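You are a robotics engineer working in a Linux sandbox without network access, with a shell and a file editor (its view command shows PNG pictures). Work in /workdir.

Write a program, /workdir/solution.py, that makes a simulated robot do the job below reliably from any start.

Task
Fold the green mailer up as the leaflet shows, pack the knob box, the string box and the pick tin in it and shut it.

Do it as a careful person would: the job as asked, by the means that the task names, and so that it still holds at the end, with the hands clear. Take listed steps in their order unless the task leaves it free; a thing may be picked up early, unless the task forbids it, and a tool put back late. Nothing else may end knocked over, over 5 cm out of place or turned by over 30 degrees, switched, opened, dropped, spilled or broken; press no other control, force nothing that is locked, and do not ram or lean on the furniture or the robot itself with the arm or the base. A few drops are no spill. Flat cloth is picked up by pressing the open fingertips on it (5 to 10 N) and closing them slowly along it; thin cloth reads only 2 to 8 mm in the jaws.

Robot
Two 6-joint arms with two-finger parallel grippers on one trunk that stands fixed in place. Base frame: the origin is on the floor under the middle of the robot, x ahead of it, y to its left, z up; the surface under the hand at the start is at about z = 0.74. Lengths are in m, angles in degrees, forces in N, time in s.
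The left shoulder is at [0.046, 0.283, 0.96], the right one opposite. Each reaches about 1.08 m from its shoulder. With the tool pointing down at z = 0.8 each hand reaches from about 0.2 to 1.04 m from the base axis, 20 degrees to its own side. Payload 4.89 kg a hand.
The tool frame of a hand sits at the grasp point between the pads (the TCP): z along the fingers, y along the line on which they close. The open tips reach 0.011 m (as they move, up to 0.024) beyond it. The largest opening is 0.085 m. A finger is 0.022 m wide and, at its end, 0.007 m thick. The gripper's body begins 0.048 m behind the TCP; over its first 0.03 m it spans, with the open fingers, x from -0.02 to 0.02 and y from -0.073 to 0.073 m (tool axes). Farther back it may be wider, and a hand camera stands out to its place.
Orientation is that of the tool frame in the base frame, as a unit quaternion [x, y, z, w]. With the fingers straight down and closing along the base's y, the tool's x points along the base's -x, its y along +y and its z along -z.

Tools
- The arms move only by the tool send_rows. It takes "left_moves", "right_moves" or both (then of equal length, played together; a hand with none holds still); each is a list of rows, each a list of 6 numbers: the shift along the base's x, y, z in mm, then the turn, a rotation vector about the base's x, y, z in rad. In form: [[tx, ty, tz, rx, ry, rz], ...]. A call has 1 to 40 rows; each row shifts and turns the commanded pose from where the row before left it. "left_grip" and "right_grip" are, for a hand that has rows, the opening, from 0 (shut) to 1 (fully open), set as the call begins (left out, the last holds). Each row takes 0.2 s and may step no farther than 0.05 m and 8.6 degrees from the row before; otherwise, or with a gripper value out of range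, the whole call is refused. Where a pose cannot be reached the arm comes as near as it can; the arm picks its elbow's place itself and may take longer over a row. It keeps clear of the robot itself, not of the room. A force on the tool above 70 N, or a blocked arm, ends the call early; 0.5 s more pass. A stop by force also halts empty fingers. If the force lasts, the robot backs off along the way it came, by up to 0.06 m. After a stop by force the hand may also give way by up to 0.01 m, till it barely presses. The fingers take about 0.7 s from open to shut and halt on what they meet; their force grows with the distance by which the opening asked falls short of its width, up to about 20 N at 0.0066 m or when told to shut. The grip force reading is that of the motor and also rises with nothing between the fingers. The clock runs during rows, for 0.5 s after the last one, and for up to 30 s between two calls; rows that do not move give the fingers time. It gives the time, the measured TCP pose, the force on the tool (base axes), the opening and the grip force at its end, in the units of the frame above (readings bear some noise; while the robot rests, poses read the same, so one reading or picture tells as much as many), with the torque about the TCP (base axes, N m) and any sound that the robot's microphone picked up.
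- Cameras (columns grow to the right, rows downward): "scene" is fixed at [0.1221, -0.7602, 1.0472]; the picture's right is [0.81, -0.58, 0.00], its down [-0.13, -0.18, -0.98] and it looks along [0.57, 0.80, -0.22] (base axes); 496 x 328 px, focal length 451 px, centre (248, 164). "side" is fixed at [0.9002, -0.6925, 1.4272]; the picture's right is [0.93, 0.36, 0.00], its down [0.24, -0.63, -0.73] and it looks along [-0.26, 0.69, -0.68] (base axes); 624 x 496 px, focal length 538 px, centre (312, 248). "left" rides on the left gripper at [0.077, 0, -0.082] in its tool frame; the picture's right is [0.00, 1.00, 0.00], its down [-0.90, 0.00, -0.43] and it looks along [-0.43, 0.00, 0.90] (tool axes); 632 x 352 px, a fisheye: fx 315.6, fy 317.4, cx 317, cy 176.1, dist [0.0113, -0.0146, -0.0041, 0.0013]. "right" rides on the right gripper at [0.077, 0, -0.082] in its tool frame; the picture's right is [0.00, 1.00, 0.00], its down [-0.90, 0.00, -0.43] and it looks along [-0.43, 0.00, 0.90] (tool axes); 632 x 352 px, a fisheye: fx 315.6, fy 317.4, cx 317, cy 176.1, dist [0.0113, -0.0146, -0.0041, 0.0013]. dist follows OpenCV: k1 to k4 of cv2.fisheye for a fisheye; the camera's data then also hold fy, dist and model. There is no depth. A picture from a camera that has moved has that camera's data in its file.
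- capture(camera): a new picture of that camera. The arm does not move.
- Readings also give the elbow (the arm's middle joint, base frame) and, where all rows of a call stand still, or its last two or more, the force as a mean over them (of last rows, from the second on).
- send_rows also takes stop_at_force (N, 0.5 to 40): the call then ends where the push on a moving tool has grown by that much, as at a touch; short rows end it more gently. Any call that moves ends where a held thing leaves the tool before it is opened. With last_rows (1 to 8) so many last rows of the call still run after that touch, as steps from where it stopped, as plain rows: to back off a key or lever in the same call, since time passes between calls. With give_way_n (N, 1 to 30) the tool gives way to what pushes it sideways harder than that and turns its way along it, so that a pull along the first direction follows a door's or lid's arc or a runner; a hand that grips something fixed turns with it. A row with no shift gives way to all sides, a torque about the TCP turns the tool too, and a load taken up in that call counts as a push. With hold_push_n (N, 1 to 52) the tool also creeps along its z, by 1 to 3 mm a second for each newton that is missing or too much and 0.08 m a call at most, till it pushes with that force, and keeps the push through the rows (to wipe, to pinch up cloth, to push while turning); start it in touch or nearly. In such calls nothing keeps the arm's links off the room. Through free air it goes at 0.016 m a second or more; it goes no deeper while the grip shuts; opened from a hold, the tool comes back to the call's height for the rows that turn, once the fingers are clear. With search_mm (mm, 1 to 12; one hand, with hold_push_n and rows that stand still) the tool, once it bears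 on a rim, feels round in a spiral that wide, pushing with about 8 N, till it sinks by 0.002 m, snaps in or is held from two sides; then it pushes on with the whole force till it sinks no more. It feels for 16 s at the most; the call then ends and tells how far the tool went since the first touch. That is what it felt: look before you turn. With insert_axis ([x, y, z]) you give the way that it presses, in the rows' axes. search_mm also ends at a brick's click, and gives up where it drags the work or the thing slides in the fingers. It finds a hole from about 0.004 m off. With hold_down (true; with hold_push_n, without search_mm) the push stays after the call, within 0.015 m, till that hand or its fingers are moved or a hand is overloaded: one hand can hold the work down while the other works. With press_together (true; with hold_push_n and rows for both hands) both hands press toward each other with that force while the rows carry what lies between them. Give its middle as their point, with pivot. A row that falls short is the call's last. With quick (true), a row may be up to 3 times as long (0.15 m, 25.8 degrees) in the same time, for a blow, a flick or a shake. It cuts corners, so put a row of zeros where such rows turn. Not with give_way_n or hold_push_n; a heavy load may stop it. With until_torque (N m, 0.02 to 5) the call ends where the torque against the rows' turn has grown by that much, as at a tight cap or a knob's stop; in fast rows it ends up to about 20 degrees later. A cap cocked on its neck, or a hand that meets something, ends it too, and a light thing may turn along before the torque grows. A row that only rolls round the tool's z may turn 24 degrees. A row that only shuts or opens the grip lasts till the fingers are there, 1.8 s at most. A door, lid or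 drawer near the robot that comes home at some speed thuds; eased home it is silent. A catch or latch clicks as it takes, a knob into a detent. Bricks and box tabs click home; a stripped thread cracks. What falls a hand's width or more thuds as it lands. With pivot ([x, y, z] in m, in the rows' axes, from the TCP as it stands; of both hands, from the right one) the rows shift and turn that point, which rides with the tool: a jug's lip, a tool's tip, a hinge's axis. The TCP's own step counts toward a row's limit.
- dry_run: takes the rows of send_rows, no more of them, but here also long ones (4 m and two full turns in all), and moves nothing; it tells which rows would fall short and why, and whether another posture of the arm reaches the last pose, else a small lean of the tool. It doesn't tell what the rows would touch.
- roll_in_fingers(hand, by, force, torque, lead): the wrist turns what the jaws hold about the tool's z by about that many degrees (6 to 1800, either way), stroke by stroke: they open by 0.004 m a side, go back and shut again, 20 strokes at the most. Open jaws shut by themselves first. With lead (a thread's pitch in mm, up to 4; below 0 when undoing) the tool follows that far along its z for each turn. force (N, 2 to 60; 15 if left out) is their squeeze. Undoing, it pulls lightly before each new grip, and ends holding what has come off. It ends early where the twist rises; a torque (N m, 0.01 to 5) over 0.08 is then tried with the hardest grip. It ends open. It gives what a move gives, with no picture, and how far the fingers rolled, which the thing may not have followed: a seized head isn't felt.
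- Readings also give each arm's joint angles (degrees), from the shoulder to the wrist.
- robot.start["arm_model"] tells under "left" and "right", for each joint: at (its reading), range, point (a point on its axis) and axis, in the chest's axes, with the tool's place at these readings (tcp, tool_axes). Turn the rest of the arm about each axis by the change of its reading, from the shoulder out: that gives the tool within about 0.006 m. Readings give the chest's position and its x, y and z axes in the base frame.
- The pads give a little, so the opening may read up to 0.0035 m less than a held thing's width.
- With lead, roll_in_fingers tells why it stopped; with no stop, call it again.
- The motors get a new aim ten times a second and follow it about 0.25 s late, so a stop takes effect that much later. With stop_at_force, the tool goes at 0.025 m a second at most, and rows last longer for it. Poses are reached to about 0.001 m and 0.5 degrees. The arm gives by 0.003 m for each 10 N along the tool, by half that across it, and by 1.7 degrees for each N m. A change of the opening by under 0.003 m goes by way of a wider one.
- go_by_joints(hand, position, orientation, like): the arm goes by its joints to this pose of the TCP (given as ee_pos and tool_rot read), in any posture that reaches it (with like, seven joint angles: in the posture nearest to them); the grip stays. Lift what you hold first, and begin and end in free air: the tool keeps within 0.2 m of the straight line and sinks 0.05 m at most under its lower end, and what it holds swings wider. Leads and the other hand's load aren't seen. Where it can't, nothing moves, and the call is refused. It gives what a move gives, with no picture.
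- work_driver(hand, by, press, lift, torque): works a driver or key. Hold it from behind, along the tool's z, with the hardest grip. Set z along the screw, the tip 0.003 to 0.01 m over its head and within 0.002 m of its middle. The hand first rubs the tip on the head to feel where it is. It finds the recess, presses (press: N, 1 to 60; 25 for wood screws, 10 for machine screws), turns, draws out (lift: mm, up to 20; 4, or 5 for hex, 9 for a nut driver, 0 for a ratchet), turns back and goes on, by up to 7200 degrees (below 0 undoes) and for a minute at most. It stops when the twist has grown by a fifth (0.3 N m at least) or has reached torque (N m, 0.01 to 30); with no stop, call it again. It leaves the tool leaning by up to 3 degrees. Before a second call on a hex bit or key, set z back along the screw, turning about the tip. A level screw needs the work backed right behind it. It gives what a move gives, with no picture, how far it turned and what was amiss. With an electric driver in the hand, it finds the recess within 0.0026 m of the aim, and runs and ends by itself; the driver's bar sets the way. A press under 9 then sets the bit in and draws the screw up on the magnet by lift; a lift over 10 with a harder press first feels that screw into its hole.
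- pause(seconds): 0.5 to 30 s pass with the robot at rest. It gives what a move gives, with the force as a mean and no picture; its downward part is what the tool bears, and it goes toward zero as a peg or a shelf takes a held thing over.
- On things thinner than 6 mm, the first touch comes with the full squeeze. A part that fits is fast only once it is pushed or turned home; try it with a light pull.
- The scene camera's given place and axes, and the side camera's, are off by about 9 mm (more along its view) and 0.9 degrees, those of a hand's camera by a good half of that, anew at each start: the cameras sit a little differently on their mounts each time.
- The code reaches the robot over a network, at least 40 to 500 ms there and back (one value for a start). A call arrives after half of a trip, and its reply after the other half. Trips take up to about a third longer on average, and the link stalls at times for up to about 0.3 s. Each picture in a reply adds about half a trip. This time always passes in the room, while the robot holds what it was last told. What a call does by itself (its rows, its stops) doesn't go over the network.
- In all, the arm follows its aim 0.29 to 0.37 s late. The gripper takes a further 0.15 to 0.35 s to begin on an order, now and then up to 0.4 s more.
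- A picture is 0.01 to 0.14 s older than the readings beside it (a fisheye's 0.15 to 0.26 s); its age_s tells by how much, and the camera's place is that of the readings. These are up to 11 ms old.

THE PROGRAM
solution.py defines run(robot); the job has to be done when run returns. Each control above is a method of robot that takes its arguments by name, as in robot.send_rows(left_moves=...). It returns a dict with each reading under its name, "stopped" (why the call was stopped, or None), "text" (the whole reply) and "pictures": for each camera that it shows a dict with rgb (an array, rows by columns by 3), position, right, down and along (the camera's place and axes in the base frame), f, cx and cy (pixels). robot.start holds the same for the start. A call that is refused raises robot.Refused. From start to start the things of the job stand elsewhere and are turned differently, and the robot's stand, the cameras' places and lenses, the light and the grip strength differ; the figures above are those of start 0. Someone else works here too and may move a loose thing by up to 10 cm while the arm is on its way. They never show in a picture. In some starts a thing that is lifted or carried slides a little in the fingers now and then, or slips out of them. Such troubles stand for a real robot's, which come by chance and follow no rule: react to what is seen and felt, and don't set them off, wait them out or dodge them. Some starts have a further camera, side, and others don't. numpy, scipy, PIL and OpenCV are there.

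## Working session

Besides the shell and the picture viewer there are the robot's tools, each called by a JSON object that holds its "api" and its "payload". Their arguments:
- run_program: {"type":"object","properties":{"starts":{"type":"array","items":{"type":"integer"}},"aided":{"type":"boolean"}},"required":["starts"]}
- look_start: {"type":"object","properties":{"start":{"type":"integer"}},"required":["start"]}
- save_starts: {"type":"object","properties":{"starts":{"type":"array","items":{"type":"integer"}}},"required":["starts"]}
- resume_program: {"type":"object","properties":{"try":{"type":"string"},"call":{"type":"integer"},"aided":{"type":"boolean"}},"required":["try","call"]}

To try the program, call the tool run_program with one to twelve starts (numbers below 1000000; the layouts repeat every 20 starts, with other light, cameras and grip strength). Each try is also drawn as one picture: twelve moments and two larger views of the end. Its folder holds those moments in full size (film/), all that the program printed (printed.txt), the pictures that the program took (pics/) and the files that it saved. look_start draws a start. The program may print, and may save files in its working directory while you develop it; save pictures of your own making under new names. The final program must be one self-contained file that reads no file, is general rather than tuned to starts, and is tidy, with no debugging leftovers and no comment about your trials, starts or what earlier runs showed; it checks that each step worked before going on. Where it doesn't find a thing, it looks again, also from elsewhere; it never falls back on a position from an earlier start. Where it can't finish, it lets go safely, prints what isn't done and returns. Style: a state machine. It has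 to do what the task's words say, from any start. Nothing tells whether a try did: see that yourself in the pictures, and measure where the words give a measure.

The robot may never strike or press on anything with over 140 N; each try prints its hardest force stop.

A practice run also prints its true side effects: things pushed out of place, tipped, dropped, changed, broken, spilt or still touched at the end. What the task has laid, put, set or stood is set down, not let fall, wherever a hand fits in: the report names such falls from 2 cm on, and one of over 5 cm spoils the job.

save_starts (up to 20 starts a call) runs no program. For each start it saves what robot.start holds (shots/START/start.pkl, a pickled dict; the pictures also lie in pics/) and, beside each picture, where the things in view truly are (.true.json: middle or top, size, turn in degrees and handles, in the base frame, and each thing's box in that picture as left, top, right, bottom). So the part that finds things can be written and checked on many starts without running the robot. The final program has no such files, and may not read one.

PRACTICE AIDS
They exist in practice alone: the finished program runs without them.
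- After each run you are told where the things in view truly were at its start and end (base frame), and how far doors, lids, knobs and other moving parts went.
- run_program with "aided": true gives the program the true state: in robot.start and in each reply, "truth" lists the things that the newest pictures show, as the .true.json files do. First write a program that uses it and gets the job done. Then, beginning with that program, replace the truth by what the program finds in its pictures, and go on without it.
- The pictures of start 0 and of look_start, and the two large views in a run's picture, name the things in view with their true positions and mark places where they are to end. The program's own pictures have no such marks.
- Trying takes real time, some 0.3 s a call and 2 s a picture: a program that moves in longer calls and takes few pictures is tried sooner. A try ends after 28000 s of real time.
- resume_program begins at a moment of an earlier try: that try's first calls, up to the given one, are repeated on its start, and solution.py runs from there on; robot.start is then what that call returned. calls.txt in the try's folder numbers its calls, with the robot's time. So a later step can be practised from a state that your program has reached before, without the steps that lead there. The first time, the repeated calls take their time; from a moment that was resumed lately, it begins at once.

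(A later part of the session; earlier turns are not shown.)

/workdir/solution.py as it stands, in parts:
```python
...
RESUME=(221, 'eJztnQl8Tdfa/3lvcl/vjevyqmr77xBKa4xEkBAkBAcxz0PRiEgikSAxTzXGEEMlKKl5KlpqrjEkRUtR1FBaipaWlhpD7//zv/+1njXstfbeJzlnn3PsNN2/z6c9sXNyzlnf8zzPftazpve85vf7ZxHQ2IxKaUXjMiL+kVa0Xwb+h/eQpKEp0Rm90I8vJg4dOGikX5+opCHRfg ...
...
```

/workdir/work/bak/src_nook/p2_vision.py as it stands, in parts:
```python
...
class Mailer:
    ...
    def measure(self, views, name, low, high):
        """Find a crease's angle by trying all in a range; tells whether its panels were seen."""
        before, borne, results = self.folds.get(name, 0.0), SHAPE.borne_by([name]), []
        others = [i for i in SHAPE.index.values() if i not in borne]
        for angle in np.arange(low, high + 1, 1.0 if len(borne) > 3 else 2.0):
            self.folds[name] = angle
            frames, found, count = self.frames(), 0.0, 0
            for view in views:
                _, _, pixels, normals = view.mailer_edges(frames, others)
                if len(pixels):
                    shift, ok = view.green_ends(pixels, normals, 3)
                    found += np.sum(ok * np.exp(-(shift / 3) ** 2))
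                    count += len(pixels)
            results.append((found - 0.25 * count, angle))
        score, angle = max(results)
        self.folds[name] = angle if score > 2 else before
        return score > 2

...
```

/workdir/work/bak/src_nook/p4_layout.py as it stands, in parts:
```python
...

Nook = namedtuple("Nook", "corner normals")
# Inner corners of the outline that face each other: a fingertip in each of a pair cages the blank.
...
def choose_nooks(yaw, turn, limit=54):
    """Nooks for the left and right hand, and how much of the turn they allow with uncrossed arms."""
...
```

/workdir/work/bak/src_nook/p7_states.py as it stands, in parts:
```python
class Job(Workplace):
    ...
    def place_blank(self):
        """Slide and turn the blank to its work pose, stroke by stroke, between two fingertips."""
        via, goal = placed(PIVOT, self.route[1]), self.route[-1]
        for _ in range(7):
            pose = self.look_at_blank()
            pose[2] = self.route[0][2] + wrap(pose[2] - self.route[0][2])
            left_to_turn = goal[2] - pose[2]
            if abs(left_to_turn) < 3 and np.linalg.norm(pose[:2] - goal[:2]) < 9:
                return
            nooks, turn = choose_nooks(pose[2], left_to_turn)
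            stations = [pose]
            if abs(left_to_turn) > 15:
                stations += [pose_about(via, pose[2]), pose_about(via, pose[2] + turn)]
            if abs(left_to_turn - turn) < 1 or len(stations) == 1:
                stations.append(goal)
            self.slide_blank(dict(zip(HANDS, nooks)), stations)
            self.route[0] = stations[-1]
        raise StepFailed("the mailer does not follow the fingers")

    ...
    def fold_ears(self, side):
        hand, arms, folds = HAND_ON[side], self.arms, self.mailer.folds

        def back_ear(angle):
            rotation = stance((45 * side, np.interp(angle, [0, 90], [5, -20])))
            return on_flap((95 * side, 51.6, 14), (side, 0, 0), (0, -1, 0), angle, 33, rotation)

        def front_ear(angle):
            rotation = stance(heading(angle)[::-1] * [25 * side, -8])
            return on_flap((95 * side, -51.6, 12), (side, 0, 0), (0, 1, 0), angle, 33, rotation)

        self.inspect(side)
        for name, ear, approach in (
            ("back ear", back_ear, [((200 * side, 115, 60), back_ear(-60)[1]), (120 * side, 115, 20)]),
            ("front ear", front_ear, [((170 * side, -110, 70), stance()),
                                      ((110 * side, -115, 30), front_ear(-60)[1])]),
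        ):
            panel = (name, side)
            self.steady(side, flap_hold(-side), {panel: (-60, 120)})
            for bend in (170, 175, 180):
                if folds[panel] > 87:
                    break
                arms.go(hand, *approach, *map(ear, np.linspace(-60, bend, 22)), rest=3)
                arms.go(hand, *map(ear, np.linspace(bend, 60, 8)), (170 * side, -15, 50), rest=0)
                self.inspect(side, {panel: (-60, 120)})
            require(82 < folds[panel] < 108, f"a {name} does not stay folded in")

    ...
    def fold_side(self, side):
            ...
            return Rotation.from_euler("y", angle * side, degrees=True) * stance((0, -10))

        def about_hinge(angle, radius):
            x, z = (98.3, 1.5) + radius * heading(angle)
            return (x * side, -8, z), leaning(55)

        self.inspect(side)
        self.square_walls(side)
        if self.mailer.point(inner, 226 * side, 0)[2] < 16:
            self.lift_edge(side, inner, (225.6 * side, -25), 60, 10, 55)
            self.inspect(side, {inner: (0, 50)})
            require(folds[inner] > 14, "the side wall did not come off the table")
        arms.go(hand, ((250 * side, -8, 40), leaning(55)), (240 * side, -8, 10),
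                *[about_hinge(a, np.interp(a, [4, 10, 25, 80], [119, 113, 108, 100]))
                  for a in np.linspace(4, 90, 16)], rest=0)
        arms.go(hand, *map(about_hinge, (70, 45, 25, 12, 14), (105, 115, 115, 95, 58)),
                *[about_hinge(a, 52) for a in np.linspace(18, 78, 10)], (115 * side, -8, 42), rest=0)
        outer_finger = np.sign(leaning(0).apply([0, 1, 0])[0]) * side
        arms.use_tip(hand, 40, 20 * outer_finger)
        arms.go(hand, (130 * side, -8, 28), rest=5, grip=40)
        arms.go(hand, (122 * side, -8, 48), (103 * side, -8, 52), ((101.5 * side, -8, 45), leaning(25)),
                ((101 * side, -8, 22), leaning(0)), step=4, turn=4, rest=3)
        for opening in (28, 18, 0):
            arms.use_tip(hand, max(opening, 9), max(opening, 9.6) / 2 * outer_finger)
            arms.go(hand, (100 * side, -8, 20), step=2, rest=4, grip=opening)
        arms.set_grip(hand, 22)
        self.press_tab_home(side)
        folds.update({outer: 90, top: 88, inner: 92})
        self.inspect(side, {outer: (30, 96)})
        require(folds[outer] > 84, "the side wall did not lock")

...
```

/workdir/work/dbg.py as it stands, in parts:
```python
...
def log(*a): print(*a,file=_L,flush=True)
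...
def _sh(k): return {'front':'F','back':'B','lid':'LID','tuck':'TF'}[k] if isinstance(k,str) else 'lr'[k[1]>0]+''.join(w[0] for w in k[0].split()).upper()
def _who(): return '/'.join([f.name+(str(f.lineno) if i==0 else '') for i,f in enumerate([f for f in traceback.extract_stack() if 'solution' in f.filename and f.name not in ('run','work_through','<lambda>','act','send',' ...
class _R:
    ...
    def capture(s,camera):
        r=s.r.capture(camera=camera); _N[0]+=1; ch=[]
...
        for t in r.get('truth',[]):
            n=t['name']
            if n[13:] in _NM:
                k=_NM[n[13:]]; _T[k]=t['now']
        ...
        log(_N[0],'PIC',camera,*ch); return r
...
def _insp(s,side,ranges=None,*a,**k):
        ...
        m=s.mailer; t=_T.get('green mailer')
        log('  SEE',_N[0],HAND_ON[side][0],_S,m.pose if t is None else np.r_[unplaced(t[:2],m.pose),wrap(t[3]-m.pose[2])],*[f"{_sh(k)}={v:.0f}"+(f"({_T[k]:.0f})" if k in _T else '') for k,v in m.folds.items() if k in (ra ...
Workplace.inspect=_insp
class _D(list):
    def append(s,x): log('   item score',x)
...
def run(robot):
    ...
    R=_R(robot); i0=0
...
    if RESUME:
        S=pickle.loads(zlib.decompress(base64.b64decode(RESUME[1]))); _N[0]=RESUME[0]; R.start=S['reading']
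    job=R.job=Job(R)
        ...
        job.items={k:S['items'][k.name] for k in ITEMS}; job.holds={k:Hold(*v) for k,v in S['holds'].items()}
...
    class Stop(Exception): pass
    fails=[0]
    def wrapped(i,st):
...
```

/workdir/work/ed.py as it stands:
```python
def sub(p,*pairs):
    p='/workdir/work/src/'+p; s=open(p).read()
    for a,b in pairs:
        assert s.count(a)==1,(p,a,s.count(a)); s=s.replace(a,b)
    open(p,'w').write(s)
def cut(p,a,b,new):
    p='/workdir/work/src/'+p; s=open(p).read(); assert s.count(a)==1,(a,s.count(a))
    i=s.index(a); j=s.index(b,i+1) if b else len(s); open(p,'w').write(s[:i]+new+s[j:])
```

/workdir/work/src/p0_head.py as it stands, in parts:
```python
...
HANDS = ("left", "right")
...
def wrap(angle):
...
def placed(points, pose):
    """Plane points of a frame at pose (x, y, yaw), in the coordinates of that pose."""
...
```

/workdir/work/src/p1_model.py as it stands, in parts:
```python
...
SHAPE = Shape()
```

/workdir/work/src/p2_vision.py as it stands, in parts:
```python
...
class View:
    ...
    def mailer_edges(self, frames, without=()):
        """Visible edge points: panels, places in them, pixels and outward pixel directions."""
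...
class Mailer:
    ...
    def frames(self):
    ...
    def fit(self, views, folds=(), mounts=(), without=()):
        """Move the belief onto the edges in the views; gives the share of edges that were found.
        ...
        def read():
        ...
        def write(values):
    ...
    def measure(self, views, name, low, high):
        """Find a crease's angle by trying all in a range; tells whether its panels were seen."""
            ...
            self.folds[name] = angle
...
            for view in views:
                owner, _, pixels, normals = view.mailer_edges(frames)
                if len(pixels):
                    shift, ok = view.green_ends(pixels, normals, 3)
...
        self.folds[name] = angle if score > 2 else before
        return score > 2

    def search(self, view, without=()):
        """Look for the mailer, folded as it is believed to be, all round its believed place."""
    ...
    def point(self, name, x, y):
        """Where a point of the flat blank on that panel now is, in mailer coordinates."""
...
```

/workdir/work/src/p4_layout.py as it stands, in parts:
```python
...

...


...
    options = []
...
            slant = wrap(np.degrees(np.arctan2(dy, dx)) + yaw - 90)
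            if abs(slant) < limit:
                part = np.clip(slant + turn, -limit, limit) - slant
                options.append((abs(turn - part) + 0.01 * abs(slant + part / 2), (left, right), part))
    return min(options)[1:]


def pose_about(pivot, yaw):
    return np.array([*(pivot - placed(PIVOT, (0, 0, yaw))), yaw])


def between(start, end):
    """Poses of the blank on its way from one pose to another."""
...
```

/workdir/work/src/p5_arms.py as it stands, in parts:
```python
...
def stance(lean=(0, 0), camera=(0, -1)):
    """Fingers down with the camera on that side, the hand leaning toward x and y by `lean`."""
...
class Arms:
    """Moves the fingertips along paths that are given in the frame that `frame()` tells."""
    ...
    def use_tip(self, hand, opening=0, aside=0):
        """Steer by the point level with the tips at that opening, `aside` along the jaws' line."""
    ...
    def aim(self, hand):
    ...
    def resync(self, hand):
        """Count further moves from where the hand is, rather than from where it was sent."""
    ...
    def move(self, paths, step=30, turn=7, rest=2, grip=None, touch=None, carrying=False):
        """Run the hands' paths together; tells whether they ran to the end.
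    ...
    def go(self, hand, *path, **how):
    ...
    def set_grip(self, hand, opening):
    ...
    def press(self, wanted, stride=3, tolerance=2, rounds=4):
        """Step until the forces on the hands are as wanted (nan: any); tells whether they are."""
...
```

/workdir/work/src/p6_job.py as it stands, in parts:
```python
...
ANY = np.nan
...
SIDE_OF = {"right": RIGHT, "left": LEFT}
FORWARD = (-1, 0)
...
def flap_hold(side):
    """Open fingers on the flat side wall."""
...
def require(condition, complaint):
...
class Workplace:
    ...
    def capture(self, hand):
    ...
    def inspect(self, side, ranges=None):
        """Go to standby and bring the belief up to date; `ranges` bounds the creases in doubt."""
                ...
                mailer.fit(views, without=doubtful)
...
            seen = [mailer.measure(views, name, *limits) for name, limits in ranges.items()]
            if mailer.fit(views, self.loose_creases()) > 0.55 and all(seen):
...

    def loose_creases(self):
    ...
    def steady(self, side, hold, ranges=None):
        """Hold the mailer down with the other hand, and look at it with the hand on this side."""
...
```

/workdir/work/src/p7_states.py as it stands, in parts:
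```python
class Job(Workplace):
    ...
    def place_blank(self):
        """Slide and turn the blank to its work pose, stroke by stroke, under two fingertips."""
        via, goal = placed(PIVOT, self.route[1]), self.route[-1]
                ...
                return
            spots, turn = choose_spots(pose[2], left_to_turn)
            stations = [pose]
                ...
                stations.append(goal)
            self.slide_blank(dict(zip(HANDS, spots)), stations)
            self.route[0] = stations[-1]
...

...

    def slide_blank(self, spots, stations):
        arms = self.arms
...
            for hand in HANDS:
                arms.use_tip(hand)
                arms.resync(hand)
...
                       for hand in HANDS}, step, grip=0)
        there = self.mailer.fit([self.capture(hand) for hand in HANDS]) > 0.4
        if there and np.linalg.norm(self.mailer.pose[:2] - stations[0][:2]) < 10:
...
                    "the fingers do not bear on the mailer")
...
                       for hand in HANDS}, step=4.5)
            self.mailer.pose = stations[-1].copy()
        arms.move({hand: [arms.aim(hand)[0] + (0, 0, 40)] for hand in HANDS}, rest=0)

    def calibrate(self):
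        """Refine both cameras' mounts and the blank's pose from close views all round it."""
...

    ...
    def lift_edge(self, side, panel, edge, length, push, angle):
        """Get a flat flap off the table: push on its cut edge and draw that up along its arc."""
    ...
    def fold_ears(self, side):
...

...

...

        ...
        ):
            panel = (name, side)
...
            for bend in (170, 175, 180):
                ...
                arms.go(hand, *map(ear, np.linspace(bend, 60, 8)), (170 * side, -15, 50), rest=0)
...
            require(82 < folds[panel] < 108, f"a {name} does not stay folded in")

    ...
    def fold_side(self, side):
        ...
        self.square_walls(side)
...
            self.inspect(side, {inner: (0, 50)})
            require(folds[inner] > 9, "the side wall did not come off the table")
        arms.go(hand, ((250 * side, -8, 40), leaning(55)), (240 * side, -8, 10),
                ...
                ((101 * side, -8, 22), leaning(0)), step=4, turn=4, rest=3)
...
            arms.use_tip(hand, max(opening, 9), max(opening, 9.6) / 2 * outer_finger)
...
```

```bash
cd /workdir/work; mkdir -p bak; cp -r src bak/src_nook; python - <<'E'
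from ed import *
cut('p4_layout.py','Nook = namedtuple','def pose_about','''# Places for two fingertips. On these small panels the table hardly resists a turn.
SPOT_PAIRS = (((-196, 0), (196, 0)), ((-117, -79), (112, 165)), ((117, -79), (-112, 165)))


def choose_spots(yaw, turn, limit=54):
    """Spots for the left and right hand, and how much of the turn they allow with uncrossed arms."""
    options = []
    for pair in SPOT_PAIRS:
        for left, right in (pair, pair[::-1]):
            dx, dy = np.subtract(left, right)
            slant = wrap(np.degrees(np.arctan2(dy, dx)) + yaw - 90)
            if abs(slant) < limit:
                part = np.clip(slant + turn, -limit, limit) - slant
                options.append((abs(turn - part) + 0.01 * abs(slant + part / 2), (left, right), part))
    return min(options)[1:]


''')
sub('p7_states.py',("nooks, turn = choose_nooks(","spots, turn = choose_spots("),("dict(zip(HANDS, nooks))","dict(zip(HANDS, spots))"),("stroke by stroke, between two","stroke by stroke, under two"))
cut('p7_states.py',"    def slide_blank(self","    def calibrate(self",'''    def slide_blank(self, spots, stations):
        arms = self.arms
        rotations = {hand: stance((-4, -8 * side), FORWARD) for hand, side in SIDE_OF.items()}
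        for heights, step in (((70, 18), 30), ((3,), 4)):
            for hand in HANDS:
                arms.use_tip(hand)
                arms.resync(hand)
            arms.move({hand: [((*placed(spots[hand], stations[0]), z), rotations[hand]) for z in heights]
                       for hand in HANDS}, step, grip=0)
        there = self.mailer.fit([self.capture(hand) for hand in HANDS]) > 0.4
        if there and np.linalg.norm(self.mailer.pose[:2] - stations[0][:2]) < 10:
            require(arms.press({hand: (ANY, ANY, 18) for hand in HANDS}, stride=4, tolerance=5),
                    "the fingers do not bear on the mailer")
            poses = [pose for a, b in zip(stations, stations[1:]) for pose in between(a, b)[1:]]
            arms.move({hand: [(*placed(spots[hand], pose), arms.aim(hand)[0][2]) for pose in poses]
                       for hand in HANDS}, step=4.5)
            self.mailer.pose = stations[-1].copy()
        arms.move({hand: [arms.aim(hand)[0] + (0, 0, 40)] for hand in HANDS}, rest=0)

''')
sub('p6_job.py',("""            seen = [mailer.measure(""","""            mailer.fit(views, self.loose_creases(), without=doubtful)
            seen = [mailer.measure("""))
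sub('p2_vision.py',("""        others = [i for i in SHAPE.index.values() if i not in borne]
""",""),
("""            frames, found, count = self.frames(), 0.0, 0
""","""            frames, overall, own = self.frames(), 0.0, 0.0
"""),
("_, _, pixels, normals = view.mailer_edges(frames, others)","owner, _, pixels, normals = view.mailer_edges(frames)"),
("""                    found += np.sum(ok * np.exp(-(shift / 3) ** 2))
                    count += len(pixels)
            results.append((found - 0.25 * count, angle))
        score, angle = max(results)
""","""                    merit = ok * np.exp(-(shift / 3) ** 2) - 0.3
                    overall += merit.sum()
                    own += merit[np.isin(owner, borne)].sum()
            results.append((overall, own, angle))
        _, score, angle = max(results)
"""))
sub('p7_states.py',("""            panel = (name, side)
            self.steady(side, flap_hold(-side), {panel: (-60, 120)})""","""            panel = (name, side)
            self.steady(side, flap_hold(-side))"""),
("""                self.inspect(side, {panel: (-60, 120)})""","""                self.inspect(side, {SHAPE.panels[SHAPE.index[panel]].parent: (72, 98), panel: (-60, 120)})"""),
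("""        if self.mailer.point(inner, 226 * side, 0)[2] < 16:
            self.lift_edge(side, inner, (225.6 * side, -25), 60, 10, 55)""","""        if self.mailer.point(inner, 226 * side, 0)[2] < 11:
            self.lift_edge(side, inner, (225.6 * side, -25), 60, 10, 57)"""),
("require(folds[inner] > 14,","require(folds[inner] > 9,"),
("for opening in (28, 18, 0):","for opening in (28, 18, 12, 8):"))
s=open('dbg.py').read()
s=s.replace("""_N[0]+=1; ch=[]
""","""_N[0]+=1; ch=[]
        for k in list(_T): del _T[k]
""").replace("""    if RESUME:
        S=""","""    global RESUME
    if robot.start.get('clock',9)<1: RESUME=None
    if RESUME:
        S=""").replace("""    class Stop(Exception): pass
""","""        if 'experiment' in globals(): return experiment(job,robot)
    class Stop(Exception): pass
""").replace("""f"{_sh(k)}={v:.0f}"+(f"({_T[k]:.0f})" if k in _T and abs(_T[k]-v)>1.5 else '')""","""f"{_sh(k)}={v:.0f}"+(f"({_T[k]:.0f})" if k in _T else '')""")
open('dbg.py','w').write(s)
E
cat > x1.py <<'E'
_og=Arms.go
def _go(s,hand,*p,**k):
    r=_og(s,hand,*p,**k)
    if 'fold_side' in _who() and not any(w in _who() for w in ('square','lift_edge','inspect','press_tab')): s.robot.capture(hand)
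    return r
Arms.go=_go
def experiment(job,robot):
    a=job.arms; a.reading=robot.start; h='right'; _N[0]=265
    job.mailer.pose=np.array([481.,-128.,-87.7]) if 0 else job.mailer.pose
    a.resync(h); R=stance((0,-10)); of=np.sign(R.apply([0,1,0])[0]); job.capture(h)
    for w in (28,18,14,11,8,5):
        a.use_tip(h,max(w,9),max(w,9.6)/2*of)
        a.go(h,((100,-8,20),R),step=2,rest=4,grip=w); job.capture(h)
    a.set_grip(h,22); job.capture(h)
E
python mk.py --fails 2 --resume 039_start109 221 --extra x1.py; grep -n "flat.*ear\|\"back ear\", RIGHT" src/p7_states.py
```

```text
213:        folds.update({"back": 88, "lid": 0, ("back ear", RIGHT): -30, ("back ear", LEFT): -30})
```

{"api": "run_program", "payload": {"starts": [100,102,103,109,112,114], "aided": true}}

```text
start 100: the program ran to its end; ended at 878 s after 386 calls; force stops 0; side effects: parts box is still touched; parts box right roll is still touched; picture: runs/040_start100/film.png
truly, at the start (base frame, m): green mailer middle [0.695, -0.131, 0.741], turned 134.0 degrees; knob box middle [0.563, 0.145, 0.751], turned 85.0 degrees; green mailer inside top [0.692, -0.134, 0.743], turned 134.0 degrees; string box middle [0.674, 0.119, 0.749], turned 151.0 degrees; pick tin middle [0.766, 0.03, 0.748], turned 64.0 degrees; tailpiece middle [0.66, 0.22, 0.746], turned -93.0 degrees; thumbwheel middle [0.79, 0.21, 0.765], turned -90.0 degrees; saddle bridge middle [0.66, 0.283, 0.747], turned -87.0 degrees; dome knob middle [0.76, 0.283, 0.749], turned -90.0 degrees; thumbwheel middle [0.83, 0.21, 0.765], turned -90.0 degrees; dome knob middle [0.818, 0.283, 0.749], turned -90.0 degrees; thumbwheel block middle [0.83, 0.21, 0.754], turned -90.0 degrees; switch tip middle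 [0.87, 0.21, 0.763], turned -90.0 degrees; green mailer left lid wing middle [0.654, -0.322, 0.741], turned to 0.0 degrees (shut 90.0, open 0.0); dome knob middle [0.876, 0.283, 0.749], turned -90.0 degrees; green mailer left back ear middle [0.718, -0.271, 0.741], turned to 0.0 degrees (shut 90.0, open 0.0)
truly, at the end (base frame, m): green mailer middle [0.496, -0.199, 0.741], turned -89.0 degrees; knob box middle [0.563, 0.145, 0.751], turned 85.0 degrees; green mailer inside top [0.5, -0.199, 0.743], turned -89.0 degrees; string box middle [0.674, 0.119, 0.749], turned 151.0 degrees; pick tin middle [0.766, 0.03, 0.748], turned 64.0 degrees; green mailer front wall middle [0.445, -0.2, 0.772], turned to 91.1 degrees (shut 90.0, open 0.0); green mailer right inner wall middle [0.498, -0.29, 0.773], turned to 89.3 degrees (shut 90.0, open 0.0); green mailer right front ear middle [0.47, -0.295, 0.77], turned to 89.4 degrees (shut 90.0, open 0.0); green mailer right outer wall middle [0.498, -0.297, 0.772], turned to 89.5 degrees (shut 90.0, open 0.0); green mailer right wall top middle [0.498, -0.294, 0.802], turned to 90.0 degrees (shut 90.0, open 0.0); green mailer right back ear middle [0.527, -0.293, 0.771], turned to 89.4 degrees (shut 90.0, open 0.0); green mailer back wall middle [0.547, -0.198, 0.772], turned to 90.0 degrees (shut 90.0, open 0.0); green mailer lid middle [0.548, -0.198, 0.852], turned to -0.9 degrees (shut 90.0, open 0.0); green mailer left wall top middle [0.492, -0.062, 0.793], turned to 31.5 degrees (shut 90.0, open 0.0); green mailer left inner wall middle [0.493, -0.09, 0.804], turned to 81.3 degrees (shut 90.0, open 0.0); green mailer left lid wing middle [0.545, -0.088, 0.852], turned to -0.0 degrees (shut 90.0, open 0.0)
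truly, parts that move: green mailer left lid wing turns from 90 (shut) to 0 (open) degrees: 0 at the start, 0 to 0.4 on the way, -0 at the end; green mailer left back ear turns from 90 (shut) to 0 (open) degrees: 0 at the start, -66.9 to 165.6 on the way, 90.9 at the end; green mailer lid turns from 90 (shut) to 0 (open) degrees: -0 at the start, -14.9 to 14.2 on the way, -0.9 at the end; green mailer tuck flap turns from 90 (shut) to 0 (open) degrees: -0 at the start, -0 to 88.6 on the way, 44.9 at the end; green mailer right lid wing turns from 90 (shut) to 0 (open) degrees: 0 at the start, -0.2 to 0.5 on the way, 0.4 at the end; green mailer right inner wall turns from 90 (shut) to 0 (open) degrees: -0 at the start, -0 to 103.7 on the way, 89.3 at the end; green mailer right wall top turns from 90 (shut) to 0 (open) degrees: -0 at the start, -0.2 to 97.2 on the way, 90 at the end; green mailer right front ear turns from 90 (shut) to 0 (open) degrees: -0 at the start, -72.8 to 169.3 on the way, 89.4 at the end
Could not lock the left side wall: the side wall did not lock.
Could not lock the left side wall: the side wall did not lock.
stop

start 102: the program ran to its end; ended at 626 s after 297 calls; force stops 0; side effects: parts box is still touched; picture: runs/040_start102/film.png
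truly, at the start (base frame, m): green mailer middle [0.721, -0.076, 0.741], turned 75.0 degrees; knob box middle [0.962, -0.126, 0.751], turned -82.0 degrees; green mailer inside top [0.717, -0.074, 0.743], turned 75.0 degrees; string box middle [0.679, 0.175, 0.749], turned 74.0 degrees; pick tin middle [0.913, 0.027, 0.748], turned -16.0 degrees; green mailer left inner wall middle [0.67, -0.265, 0.741], turned to -0.0 degrees (shut 90.0, open 0.0); green mailer left wall top middle [0.679, -0.233, 0.741], turned to -0.0 degrees (shut 90.0, open 0.0); green mailer left outer wall middle [0.687, -0.2, 0.741], turned to -0.0 degrees (shut 90.0, open 0.0); green mailer left front ear middle [0.768, -0.21, 0.741], turned to -0.0 degrees (shut 90.0, open 0.0); leaflet middle [0.978, -0.326, 0.888], turned -135.0 degrees; green mailer left back ear middle [0.613, -0.168, 0.741], turned to 0.0 degrees (shut 90.0, open 0.0); green mailer right lid wing middle [0.592, 0.072, 0.741], turned to 0.0 degrees (shut 90.0, open 0.0); green mailer right back ear middle [0.673, 0.059, 0.741], turned to 0.0 degrees (shut 90.0, open 0.0); green mailer left lid wing middle [0.536, -0.139, 0.741], turned to 0.0 degrees (shut 90.0, open 0.0); green mailer right inner wall middle [0.772, 0.114, 0.741], turned to -0.0 degrees (shut 90.0, open 0.0); green mailer front wall middle [0.8, -0.097, 0.741], turned to 0.0 degrees (shut 90.0, open 0.0)
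truly, at the end (base frame, m): green mailer middle [0.522, -0.139, 0.741], turned -85.0 degrees; knob box middle [0.962, -0.126, 0.751], turned -82.0 degrees; green mailer inside top [0.526, -0.138, 0.743], turned -85.0 degrees; string box middle [0.679, 0.175, 0.749], turned 74.0 degrees; pick tin middle [0.913, 0.027, 0.748], turned -16.0 degrees; green mailer front wall middle [0.471, -0.143, 0.772], turned to 90.3 degrees (shut 90.0, open 0.0); green mailer left front ear middle [0.486, -0.046, 0.77], turned to 89.1 degrees (shut 90.0, open 0.0); green mailer left back ear middle [0.545, -0.043, 0.771], turned to 92.9 degrees (shut 90.0, open 0.0); green mailer back wall middle [0.575, -0.134, 0.772], turned to 87.9 degrees (shut 90.0, open 0.0); green mailer left outer wall middle [0.512, -0.01, 0.742], turned to 0.1 degrees (shut 90.0, open 0.0); green mailer lid middle [0.577, -0.134, 0.852], turned to 0.1 degrees (shut 90.0, open 0.0); green mailer right wall top middle [0.533, -0.274, 0.793], turned to 52.7 degrees (shut 90.0, open 0.0); green mailer right inner wall middle [0.531, -0.245, 0.805], turned to 57.3 degrees (shut 90.0, open 0.0); green mailer right lid wing middle [0.586, -0.243, 0.852], turned to 0.3 degrees (shut 90.0, open 0.0); green mailer left wall top middle [0.509, 0.024, 0.742], turned to 0.1 degrees (shut 90.0, open 0.0); green mailer left lid wing middle [0.569, -0.025, 0.852], turned to 0.0 degrees (shut 90.0, open 0.0)
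truly, parts that move: green mailer left inner wall turns from 90 (shut) to 0 (open) degrees: -0 at the start, -0 to 0.3 on the way, 0.1 at the end; green mailer left wall top turns from 90 (shut) to 0 (open) degrees: -0 at the start, -0.2 to 1.8 on the way, 0.1 at the end; green mailer left outer wall turns from 90 (shut) to 0 (open) degrees: -0 at the start, -0.2 to 0.1 on the way, 0.1 at the end; green mailer left front ear turns from 90 (shut) to 0 (open) degrees: -0 at the start, -69.3 to 167.3 on the way, 89.1 at the end; green mailer left back ear turns from 90 (shut) to 0 (open) degrees: 0 at the start, -66.6 to 170 on the way, 92.9 at the end; green mailer right lid wing turns from 90 (shut) to 0 (open) degrees: 0 at the start, -0.1 to 0.3 on the way, 0.3 at the end; green mailer right back ear turns from 90 (shut) to 0 (open) degrees: 0 at the start, -66.6 to 169.1 on the way, 90 at the end; green mailer left lid wing turns from 90 (shut) to 0 (open) degrees: 0 at the start, -0.1 to 0.4 on the way, 0 at the end
Could not raise the back wall: the back wall did not come off the table.
Could not lock the right side wall: the side wall did not lock.
stop

start 103: the program ran to its end; ended at 1013 s after 501 calls; force stops 0; side effects: none; picture: runs/040_start103/film.png
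truly, at the start (base frame, m): green mailer middle [0.614, -0.218, 0.741], turned -22.0 degrees; knob box middle [0.462, 0.085, 0.751], turned -78.0 degrees; green mailer inside top [0.616, -0.214, 0.743], turned -22.0 degrees; string box middle [0.442, 0.206, 0.749], turned -22.0 degrees; pick tin middle [0.8, 0.121, 0.748], turned 50.0 degrees; tailpiece middle [0.56, 0.27, 0.746], turned -93.0 degrees; thumbwheel middle [0.69, 0.26, 0.765], turned -90.0 degrees; saddle bridge middle [0.56, 0.333, 0.747], turned -87.0 degrees; green mailer front wall middle [0.584, -0.293, 0.741], turned to 0.0 degrees (shut 90.0, open 0.0); green mailer right front ear middle [0.693, -0.336, 0.741], turned to -0.0 degrees (shut 90.0, open 0.0); dome knob middle [0.66, 0.333, 0.749], turned -90.0 degrees; thumbwheel middle [0.73, 0.26, 0.765], turned -90.0 degrees; green mailer right outer wall middle [0.734, -0.266, 0.741], turned to -0.0 degrees (shut 90.0, open 0.0); thumbwheel block middle [0.73, 0.26, 0.754], turned -90.0 degrees; green mailer right wall top middle [0.765, -0.278, 0.741], turned to -0.0 degrees (shut 90.0, open 0.0); dome knob middle [0.718, 0.333, 0.749], turned -90.0 degrees
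truly, at the end (base frame, m): green mailer middle [0.474, -0.185, 0.741], turned -95.0 degrees; knob box middle [0.482, -0.179, 0.754], turned -5.0 degrees; green mailer inside top [0.478, -0.185, 0.743], turned -95.0 degrees; string box middle [0.476, -0.24, 0.752], turned 3.0 degrees; pick tin middle [0.494, -0.125, 0.751], turned -19.0 degrees; green mailer right wall top middle [0.466, -0.28, 0.802], turned to 92.6 degrees (shut 90.0, open 0.0); green mailer right lid wing middle [0.464, -0.27, 0.79], turned to 92.4 degrees (shut 90.0, open 0.0); green mailer right outer wall middle [0.466, -0.283, 0.772], turned to 89.6 degrees (shut 90.0, open 0.0); green mailer left wall top middle [0.482, -0.09, 0.803], turned to 87.4 degrees (shut 90.0, open 0.0); green mailer right inner wall middle [0.467, -0.276, 0.773], turned to 86.7 degrees (shut 90.0, open 0.0); green mailer right front ear middle [0.435, -0.277, 0.772], turned to 89.4 degrees (shut 90.0, open 0.0); green mailer right back ear middle [0.494, -0.282, 0.77], turned to 89.5 degrees (shut 90.0, open 0.0); green mailer left lid wing middle [0.478, -0.098, 0.79], turned to 91.4 degrees (shut 90.0, open 0.0); green mailer left front ear middle [0.45, -0.087, 0.772], turned to 89.7 degrees (shut 90.0, open 0.0); green mailer left outer wall middle [0.482, -0.086, 0.772], turned to 89.5 degrees (shut 90.0, open 0.0); green mailer left inner wall middle [0.481, -0.094, 0.773], turned to 91.9 degrees (shut 90.0, open 0.0)
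truly, parts that move: green mailer front wall turns from 90 (shut) to 0 (open) degrees: 0 at the start, -0.3 to 158.2 on the way, 85.8 at the end; green mailer right front ear turns from 90 (shut) to 0 (open) degrees: -0 at the start, -68.4 to 171.4 on the way, 89.4 at the end; green mailer right outer wall turns from 90 (shut) to 0 (open) degrees: -0 at the start, -0.2 to 90.4 on the way, 89.6 at the end; green mailer right wall top turns from 90 (shut) to 0 (open) degrees: -0 at the start, -0.2 to 99 on the way, 92.6 at the end; green mailer left front ear turns from 90 (shut) to 0 (open) degrees: -0 at the start, -68.4 to 169.6 on the way, 89.7 at the end; green mailer left wall top turns from 90 (shut) to 0 (open) degrees: -0 at the start, -0.1 to 99.1 on the way, 87.4 at the end; green mailer left outer wall turns from 90 (shut) to 0 (open) degrees: -0 at the start, -0.2 to 90.5 on the way, 89.5 at the end; green mailer left inner wall turns from 90 (shut) to 0 (open) degrees: -0 at the start, -0 to 102 on the way, 91.9 at the end
Could not shut the lid: the lid does not stay shut.
undone []

start 109: the program ran to its end; ended at 1177 s after 516 calls; force stops 0; side effects: none; picture: runs/040_start109/film.png
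truly, at the start (base frame, m): green mailer middle [0.539, -0.17, 0.741], turned 50.0 degrees; knob box middle [0.555, 0.136, 0.751], turned -38.0 degrees; green mailer inside top [0.536, -0.168, 0.743], turned 50.0 degrees; string box middle [0.799, 0.172, 0.749], turned -91.0 degrees; pick tin middle [0.726, 0.119, 0.748], turned -3.0 degrees; thumbwheel middle [0.74, 0.31, 0.765], turned -90.0 degrees; thumbwheel middle [0.78, 0.31, 0.765], turned -90.0 degrees; tailpiece middle [0.61, 0.32, 0.746], turned -93.0 degrees; thumbwheel block middle [0.78, 0.31, 0.754], turned -90.0 degrees; switch tip middle [0.82, 0.31, 0.763], turned -90.0 degrees; dome knob middle [0.71, 0.383, 0.749], turned -90.0 degrees; saddle bridge middle [0.61, 0.383, 0.747], turned -87.0 degrees; dome knob middle [0.768, 0.383, 0.749], turned -90.0 degrees; green mailer left front ear middle [0.524, -0.312, 0.741], turned to -0.0 degrees (shut 90.0, open 0.0); green mailer right inner wall middle [0.665, -0.021, 0.741], turned to -0.0 degrees (shut 90.0, open 0.0); dome knob middle [0.826, 0.383, 0.749], turned -90.0 degrees
truly, at the end (base frame, m): green mailer middle [0.476, -0.134, 0.741], turned -92.0 degrees; knob box middle [0.482, -0.128, 0.754], turned -3.0 degrees; green mailer inside top [0.48, -0.135, 0.743], turned -92.0 degrees; string box middle [0.481, -0.19, 0.752], turned 7.0 degrees; pick tin middle [0.49, -0.071, 0.751], turned -13.0 degrees; green mailer right wall top middle [0.472, -0.229, 0.802], turned to 92.5 degrees (shut 90.0, open 0.0); green mailer right lid wing middle [0.47, -0.219, 0.791], turned to 96.8 degrees (shut 90.0, open 0.0); green mailer left wall top middle [0.48, -0.039, 0.803], turned to 83.4 degrees (shut 90.0, open 0.0); green mailer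 right outer wall middle [0.472, -0.233, 0.772], turned to 89.6 degrees (shut 90.0, open 0.0); green mailer right inner wall middle [0.472, -0.226, 0.773], turned to 86.8 degrees (shut 90.0, open 0.0); green mailer right back ear middle [0.501, -0.231, 0.77], turned to 89.5 degrees (shut 90.0, open 0.0); green mailer right front ear middle [0.444, -0.228, 0.77], turned to 89.5 degrees (shut 90.0, open 0.0); green mailer left lid wing middle [0.477, -0.047, 0.791], turned to 89.4 degrees (shut 90.0, open 0.0); green mailer left front ear middle [0.452, -0.038, 0.77], turned to 89.6 degrees (shut 90.0, open 0.0); green mailer left outer wall middle [0.48, -0.036, 0.772], turned to 89.6 degrees (shut 90.0, open 0.0); green mailer left inner wall middle [0.48, -0.043, 0.774], turned to 95.9 degrees (shut 90.0, open 0.0)
truly, parts that move: green mailer left front ear turns from 90 (shut) to 0 (open) degrees: -0 at the start, -73.5 to 171.2 on the way, 89.6 at the end; green mailer right inner wall turns from 90 (shut) to 0 (open) degrees: -0 at the start, -0 to 100.4 on the way, 86.8 at the end; green mailer front wall turns from 90 (shut) to 0 (open) degrees: 0 at the start, -0.2 to 159.9 on the way, 90.4 at the end; green mailer left outer wall turns from 90 (shut) to 0 (open) degrees: -0 at the start, -0.2 to 90.4 on the way, 89.6 at the end; green mailer left wall top turns from 90 (shut) to 0 (open) degrees: -0 at the start, -0.3 to 98.9 on the way, 83.4 at the end; green mailer left inner wall turns from 90 (shut) to 0 (open) degrees: -0 at the start, -0 to 105.7 on the way, 95.9 at the end; green mailer left back ear turns from 90 (shut) to 0 (open) degrees: 0 at the start, -59.1 to 164.1 on the way, 90 at the end; green mailer right lid wing turns from 90 (shut)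 to 0 (open) degrees: 0 at the start, -0.1 to 171.8 on the way, 96.8 at the end
Could not pack the pick tin: the pick tin left the fingers.
Could not shut the lid: the lid does not stay shut.
undone []

start 112: the program ran to its end; ended at 951 s after 473 calls; force stops 0; side effects: none; picture: runs/040_start112/film.png
truly, at the start (base frame, m): green mailer middle [0.691, -0.154, 0.741], turned 108.0 degrees; knob box middle [0.805, 0.001, 0.751], turned 169.0 degrees; green mailer inside top [0.687, -0.156, 0.743], turned 108.0 degrees; string box middle [0.387, 0.073, 0.749], turned 78.0 degrees; pick tin middle [0.778, 0.086, 0.748], turned 147.0 degrees; thumbwheel middle [0.74, 0.26, 0.765], turned -90.0 degrees; tailpiece middle [0.61, 0.27, 0.746], turned -93.0 degrees; green mailer left lid wing middle [0.571, -0.309, 0.741], turned to 0.0 degrees (shut 90.0, open 0.0); green mailer lid middle [0.536, -0.205, 0.741], turned to -0.0 degrees (shut 90.0, open 0.0); thumbwheel middle [0.78, 0.26, 0.765], turned -90.0 degrees; green mailer tuck flap middle [0.464, -0.229, 0.741], turned to -0.0 degrees (shut 90.0, open 0.0); saddle bridge middle [0.61, 0.333, 0.747], turned -87.0 degrees; dome knob middle [0.71, 0.333, 0.749], turned -90.0 degrees; green mailer left back ear middle [0.651, -0.291, 0.741], turned to 0.0 degrees (shut 90.0, open 0.0); thumbwheel block middle [0.78, 0.26, 0.754], turned -90.0 degrees; green mailer back wall middle [0.613, -0.18, 0.741], turned to -0.0 degrees (shut 90.0, open 0.0)
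truly, at the end (base frame, m): green mailer middle [0.494, -0.279, 0.741], turned -110.0 degrees; knob box middle [0.499, -0.303, 0.754], turned 159.0 degrees; green mailer inside top [0.498, -0.28, 0.743], turned -110.0 degrees; string box middle [0.481, -0.345, 0.752], turned 159.0 degrees; pick tin middle [0.519, -0.266, 0.751], turned 159.0 degrees; green mailer right inner wall middle [0.45, -0.401, 0.796], turned to 55.1 degrees (shut 90.0, open 0.0); green mailer right wall top middle [0.442, -0.422, 0.774], turned to 57.5 degrees (shut 90.0, open 0.0); green mailer right lid wing middle [0.497, -0.379, 0.854], turned to 74.9 degrees (shut 90.0, open 0.0); green mailer right outer wall middle [0.451, -0.397, 0.756], turned to 28.1 degrees (shut 90.0, open 0.0); green mailer right front ear middle [0.434, -0.358, 0.771], turned to 89.8 degrees (shut 90.0, open 0.0); green mailer left wall top middle [0.527, -0.19, 0.803], turned to 87.5 degrees (shut 90.0, open 0.0); green mailer left lid wing middle [0.587, -0.197, 0.852], turned to 0.1 degrees (shut 90.0, open 0.0); green mailer left front ear middle [0.5, -0.18, 0.771], turned to 89.4 degrees (shut 90.0, open 0.0); green mailer left outer wall middle [0.528, -0.186, 0.772], turned to 89.5 degrees (shut 90.0, open 0.0); green mailer right back ear middle [0.491, -0.378, 0.772], turned to 92.9 degrees (shut 90.0, open 0.0); green mailer left inner wall middle [0.526, -0.193, 0.773], turned to 91.8 degrees (shut 90.0, open 0.0)
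truly, parts that move: green mailer left lid wing turns from 90 (shut) to 0 (open) degrees: 0 at the start, -0.1 to 0.4 on the way, 0.1 at the end; green mailer lid turns from 90 (shut) to 0 (open) degrees: -0 at the start, -10.7 to 13.8 on the way, 0.4 at the end; green mailer tuck flap turns from 90 (shut) to 0 (open) degrees: -0 at the start, -0 to 90.3 on the way, 42.6 at the end; green mailer left back ear turns from 90 (shut) to 0 (open) degrees: 0 at the start, -58.8 to 164.9 on the way, 89.4 at the end; green mailer back wall turns from 90 (shut) to 0 (open) degrees: -0 at the start, -0.1 to 157.3 on the way, 86 at the end; green mailer right inner wall turns from 90 (shut) to 0 (open) degrees: -0 at the start, -0 to 111.3 on the way, 55.1 at the end; green mailer right wall top turns from 90 (shut) to 0 (open) degrees: -0 at the start, -0.2 to 101.7 on the way, 57.5 at the end; green mailer right outer wall turns from 90 (shut) to 0 (open) degrees: -0 at the start, -0.2 to 90.4 on the way, 28.1 at the end
Could not fold in the left wing: the fingers missed their place on the mailer.
Could not fold in the left wing: the fingers missed their place on the mailer.
Could not take the hands away: the right hand did not get where it was sent.
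Could not fold in the left wing: the fingers missed their place on the mailer.
Could not take the hands away: the right hand did not get where it was sent.
undone ['fold in the left wing']

start 114: the program ran to its end; ended at 545 s after 275 calls; force stops 0; side effects: parts box is still touched; picture: runs/040_start114/film.png
truly, at the start (base frame, m): green mailer middle [0.493, -0.163, 0.741], turned -82.0 degrees; knob box middle [0.46, 0.191, 0.751], turned -141.0 degrees; green mailer inside top [0.497, -0.163, 0.743], turned -82.0 degrees; string box middle [0.725, 0.044, 0.749], turned 26.0 degrees; pick tin middle [0.622, 0.09, 0.748], turned 115.0 degrees; dome knob middle [0.71, 0.283, 0.749], turned -90.0 degrees; thumbwheel middle [0.74, 0.21, 0.765], turned -90.0 degrees; dome knob middle [0.768, 0.283, 0.749], turned -90.0 degrees; saddle bridge middle [0.61, 0.283, 0.747], turned -87.0 degrees; thumbwheel middle [0.78, 0.21, 0.765], turned -90.0 degrees; tailpiece middle [0.61, 0.22, 0.746], turned -93.0 degrees; thumbwheel block middle [0.78, 0.21, 0.754], turned -90.0 degrees; dome knob middle [0.826, 0.283, 0.749], turned -90.0 degrees; switch tip middle [0.82, 0.21, 0.763], turned -90.0 degrees; guitar body middle [0.703, 0.543, 0.772], turned -90.0 degrees; green mailer right wall top middle [0.516, -0.325, 0.741], turned to -0.0 degrees (shut 90.0, open 0.0)
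truly, at the end (base frame, m): green mailer middle [0.493, -0.215, 0.741], turned -85.0 degrees; knob box middle [0.46, 0.191, 0.751], turned -141.0 degrees; green mailer inside top [0.497, -0.215, 0.743], turned -85.0 degrees; string box middle [0.725, 0.044, 0.749], turned 26.0 degrees; pick tin middle [0.622, 0.09, 0.748], turned 115.0 degrees; green mailer front wall middle [0.441, -0.22, 0.772], turned to 90.0 degrees (shut 90.0, open 0.0); green mailer left front ear middle [0.456, -0.125, 0.771], turned to 94.5 degrees (shut 90.0, open 0.0); green mailer left back ear middle [0.515, -0.119, 0.771], turned to 91.5 degrees (shut 90.0, open 0.0); green mailer back wall middle [0.545, -0.211, 0.772], turned to 88.0 degrees (shut 90.0, open 0.0); green mailer left outer wall middle [0.482, -0.087, 0.742], turned to 0.6 degrees (shut 90.0, open 0.0); green mailer lid middle [0.547, -0.211, 0.852], turned to 0.9 degrees (shut 90.0, open 0.0); green mailer right wall top middle [0.504, -0.352, 0.793], turned to 25.5 degrees (shut 90.0, open 0.0); green mailer right inner wall middle [0.502, -0.326, 0.809], turned to 76.0 degrees (shut 90.0, open 0.0); green mailer right lid wing middle [0.556, -0.32, 0.852], turned to 0.4 degrees (shut 90.0, open 0.0); green mailer left wall top middle [0.479, -0.053, 0.742], turned to 0.7 degrees (shut 90.0, open 0.0); green mailer left lid wing middle [0.538, -0.102, 0.852], turned to 0.1 degrees (shut 90.0, open 0.0)
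truly, parts that move: green mailer right wall top turns from 90 (shut) to 0 (open) degrees: -0 at the start, -0.3 to 53.9 on the way, 25.5 at the end; green mailer right outer wall turns from 90 (shut) to 0 (open) degrees: -0 at the start, -0.2 to 90.5 on the way, 51.8 at the end; green mailer right inner wall turns from 90 (shut) to 0 (open) degrees: -0 at the start, -0 to 134.6 on the way, 76 at the end; green mailer right back ear turns from 90 (shut) to 0 (open) degrees: 0 at the start, -56.1 to 166.2 on the way, 88.3 at the end; green mailer right front ear turns from 90 (shut) to 0 (open) degrees: -0 at the start, -68.3 to 170.2 on the way, 89.2 at the end; green mailer left inner wall turns from 90 (shut) to 0 (open) degrees: -0 at the start, -0 to 0.3 on the way, 0.1 at the end; green mailer front wall turns from 90 (shut) to 0 (open) degrees: 0 at the start, 0 to 158.2 on the way, 90 at the end; green mailer left wall top turns from 90 (shut) to 0 (open) degrees: -0 at the start, -0.2 to 2.1 on the way, 0.7 at the end
Could not lock the right side wall: the side wall did not lock.
Could not lock the right side wall: the side wall did not come off the table.
stop
```

```bash
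cd /workdir; cat > work/sw.py <<'E'
import sys,re,glob
for f in sorted(glob.glob(f'/workdir/runs/{sys.argv[1]}*/log.txt')):
    on=False; out=''
    for l in open(f):
        if l.startswith('=='):
            if out: print(out); out=''
            on='lock the' in l
            if on: s='r' if 'right' in l else 'l'; out=f.split('/')[3][-3:]+s+l.split()[-1]+'@'+l.split()[1]+':'
        elif on:
            if ' PIC' in l: 
                m=re.findall(rf' (?:{s}([OTI]|FE|BE)|([FB]))=(-?[\d.]+)',l); out+=' '+''.join(f'{a or b}{float(c):.0f}' for a,b,c in m) if m else ''
            elif 'FAIL' in l: out+=' FAIL'
            elif re.match(r'\d+ fold_side\d+( |/set_grip)',l): out+=' |'+re.findall(r' w([\d.]+)',l)[-1].replace('0.0','0')+('!' if 'left the tool' in l else '')
            elif 'press_tab_home ' in l:
                m=re.search(r'[LR]\[\s*(\S+)\s+\S+\s+([\d.]+)\s*\] F\[\s*\S+\s+\S+\s+(-?[\d.]+)',l)
                if float(m[3])>2: out+=f' t{m[2]}/{float(m[3]):.0f}'
            if 'click' in l: out+=' CLICK'
    if out: print(out)
E
python work/sw.py 040; for s in 100 102 103 109 112 114; do sed -n '/turn the mailer/,/measure the/p' runs/040_start$s/log.txt | grep -oE "green mailer\[[^]]*\]|== [0-9]+ [0-9]+s" | sed 's/green mailer//; s/  */ /g' | tr '\n' ' '; echo; done
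```

```text
100r0@212: F87 F93B90 I18 I30T12O77 T6I18 O88 I59FE92T87F91 O89T97 I81T85FE89 I102T77 T79 |22.0 I100 CLICK I92
100l0@276: I51T12O66 T1O77I26 O88 I128FE92T16 I138O90FE90 I131T34 I124T49 I122T57 |21.9 T48BE90 T29I81 FAIL
100l1@333: O51 O76FE91BE91 O87 I109T37 I118O89T39 I126O90T41 I123T51 I120FE90T59 |22.1 T49BE90 T32I81 FAIL
100l2@386:
102r0@233: F83 F90B89 I34T8O78 T1I21 O89 I44T98 I56O90FE93 I68O89T94FE90 I84T83 I88T80 |22.3 I99T73 T53I57 FAIL
102r1@297:
103r0@223: T0 F82 F90B90 I18 I29T10O79 T4O77I19 O88 I44O90T99BE90 I56FE94 I73O89T90FE90 I89T80 CLICK I100O90 |21.9 I99 I90
103l0@285: I13T29O77 T17O78I7 O90 I42T99BE94 I57 I73T90FE92BE91 I91T78 I102FE90 |22.0 I100T80BE90 CLICK I93
109r0@224: B82 F93B90 I18 I32T14O76 T6I18 O88 I50O89FE91T94BE91F91 I57O90T99 I80O89FE89T86 CLICK I99O90T80 |21.9 BE90 I90
109l0@284: I35T12O74 T4O76I20 O87 I46O89T98 I58O90T99 I76O89FE89T89 I101T72 I106T75 |21.8 I100T79 CLICK I99
112r0@230: F78B80 F90B90 I32T8O79 T2I20 O90 I44FE92T99 I55 I77FE90T87 I100T72BE91 I111T69BE90 |22.5 I109
112l0@289: I37T9O76 T1O77I21 O89 I46T98 I58O90T99 I79O89T86 I99T80 CLICK O90 |22.1 I92
114r0@183: T0 F84 F90B88 I50T12O67 T1O78I25 O89 I122T21BE89 I135O90FE92T19 I131T33FE90 I125T47 I123T54 |22.7 T45 T26I76 FAIL
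114r1@252: FAIL
114r2@275:
== 11 23s [ 560. -146. 742. -174. 0.] [ 501. -176. 742. -96. 0.] [ 497. -197. 742. -89. 0.] == 53 120s 
== 11 19s [ 602. -174. 742. -5. 0.] [ 531. -162. 742. -77. 0.] [ 524. -144. 742. -84. 0.] [ 521. -138. 742. -85. 0.] == 62 122s 
== 34 59s [ 506. -177. 742. -79. 0.] [ 497. -162. 742. -84. 0.] == 61 108s 
== 22 44s [ 508. -193. 742. -4. 0.] [ 490. -159. 742. -72. 0.] [ 487. -139. 742. -81. 0.] [ 485. -130. 742. -84. 0.] == 71 145s 
== 22 41s [ 505. -116. 742. -177. 0.] [ 477. -145. 742. -99. 0.] [ 477. -164. 742. -90. 0.] [ 476. -171. 742. -87. 0.] == 73 142s 
== 11 19s [ 493. -215. 742. -85. 0.] == 25 37s 
```

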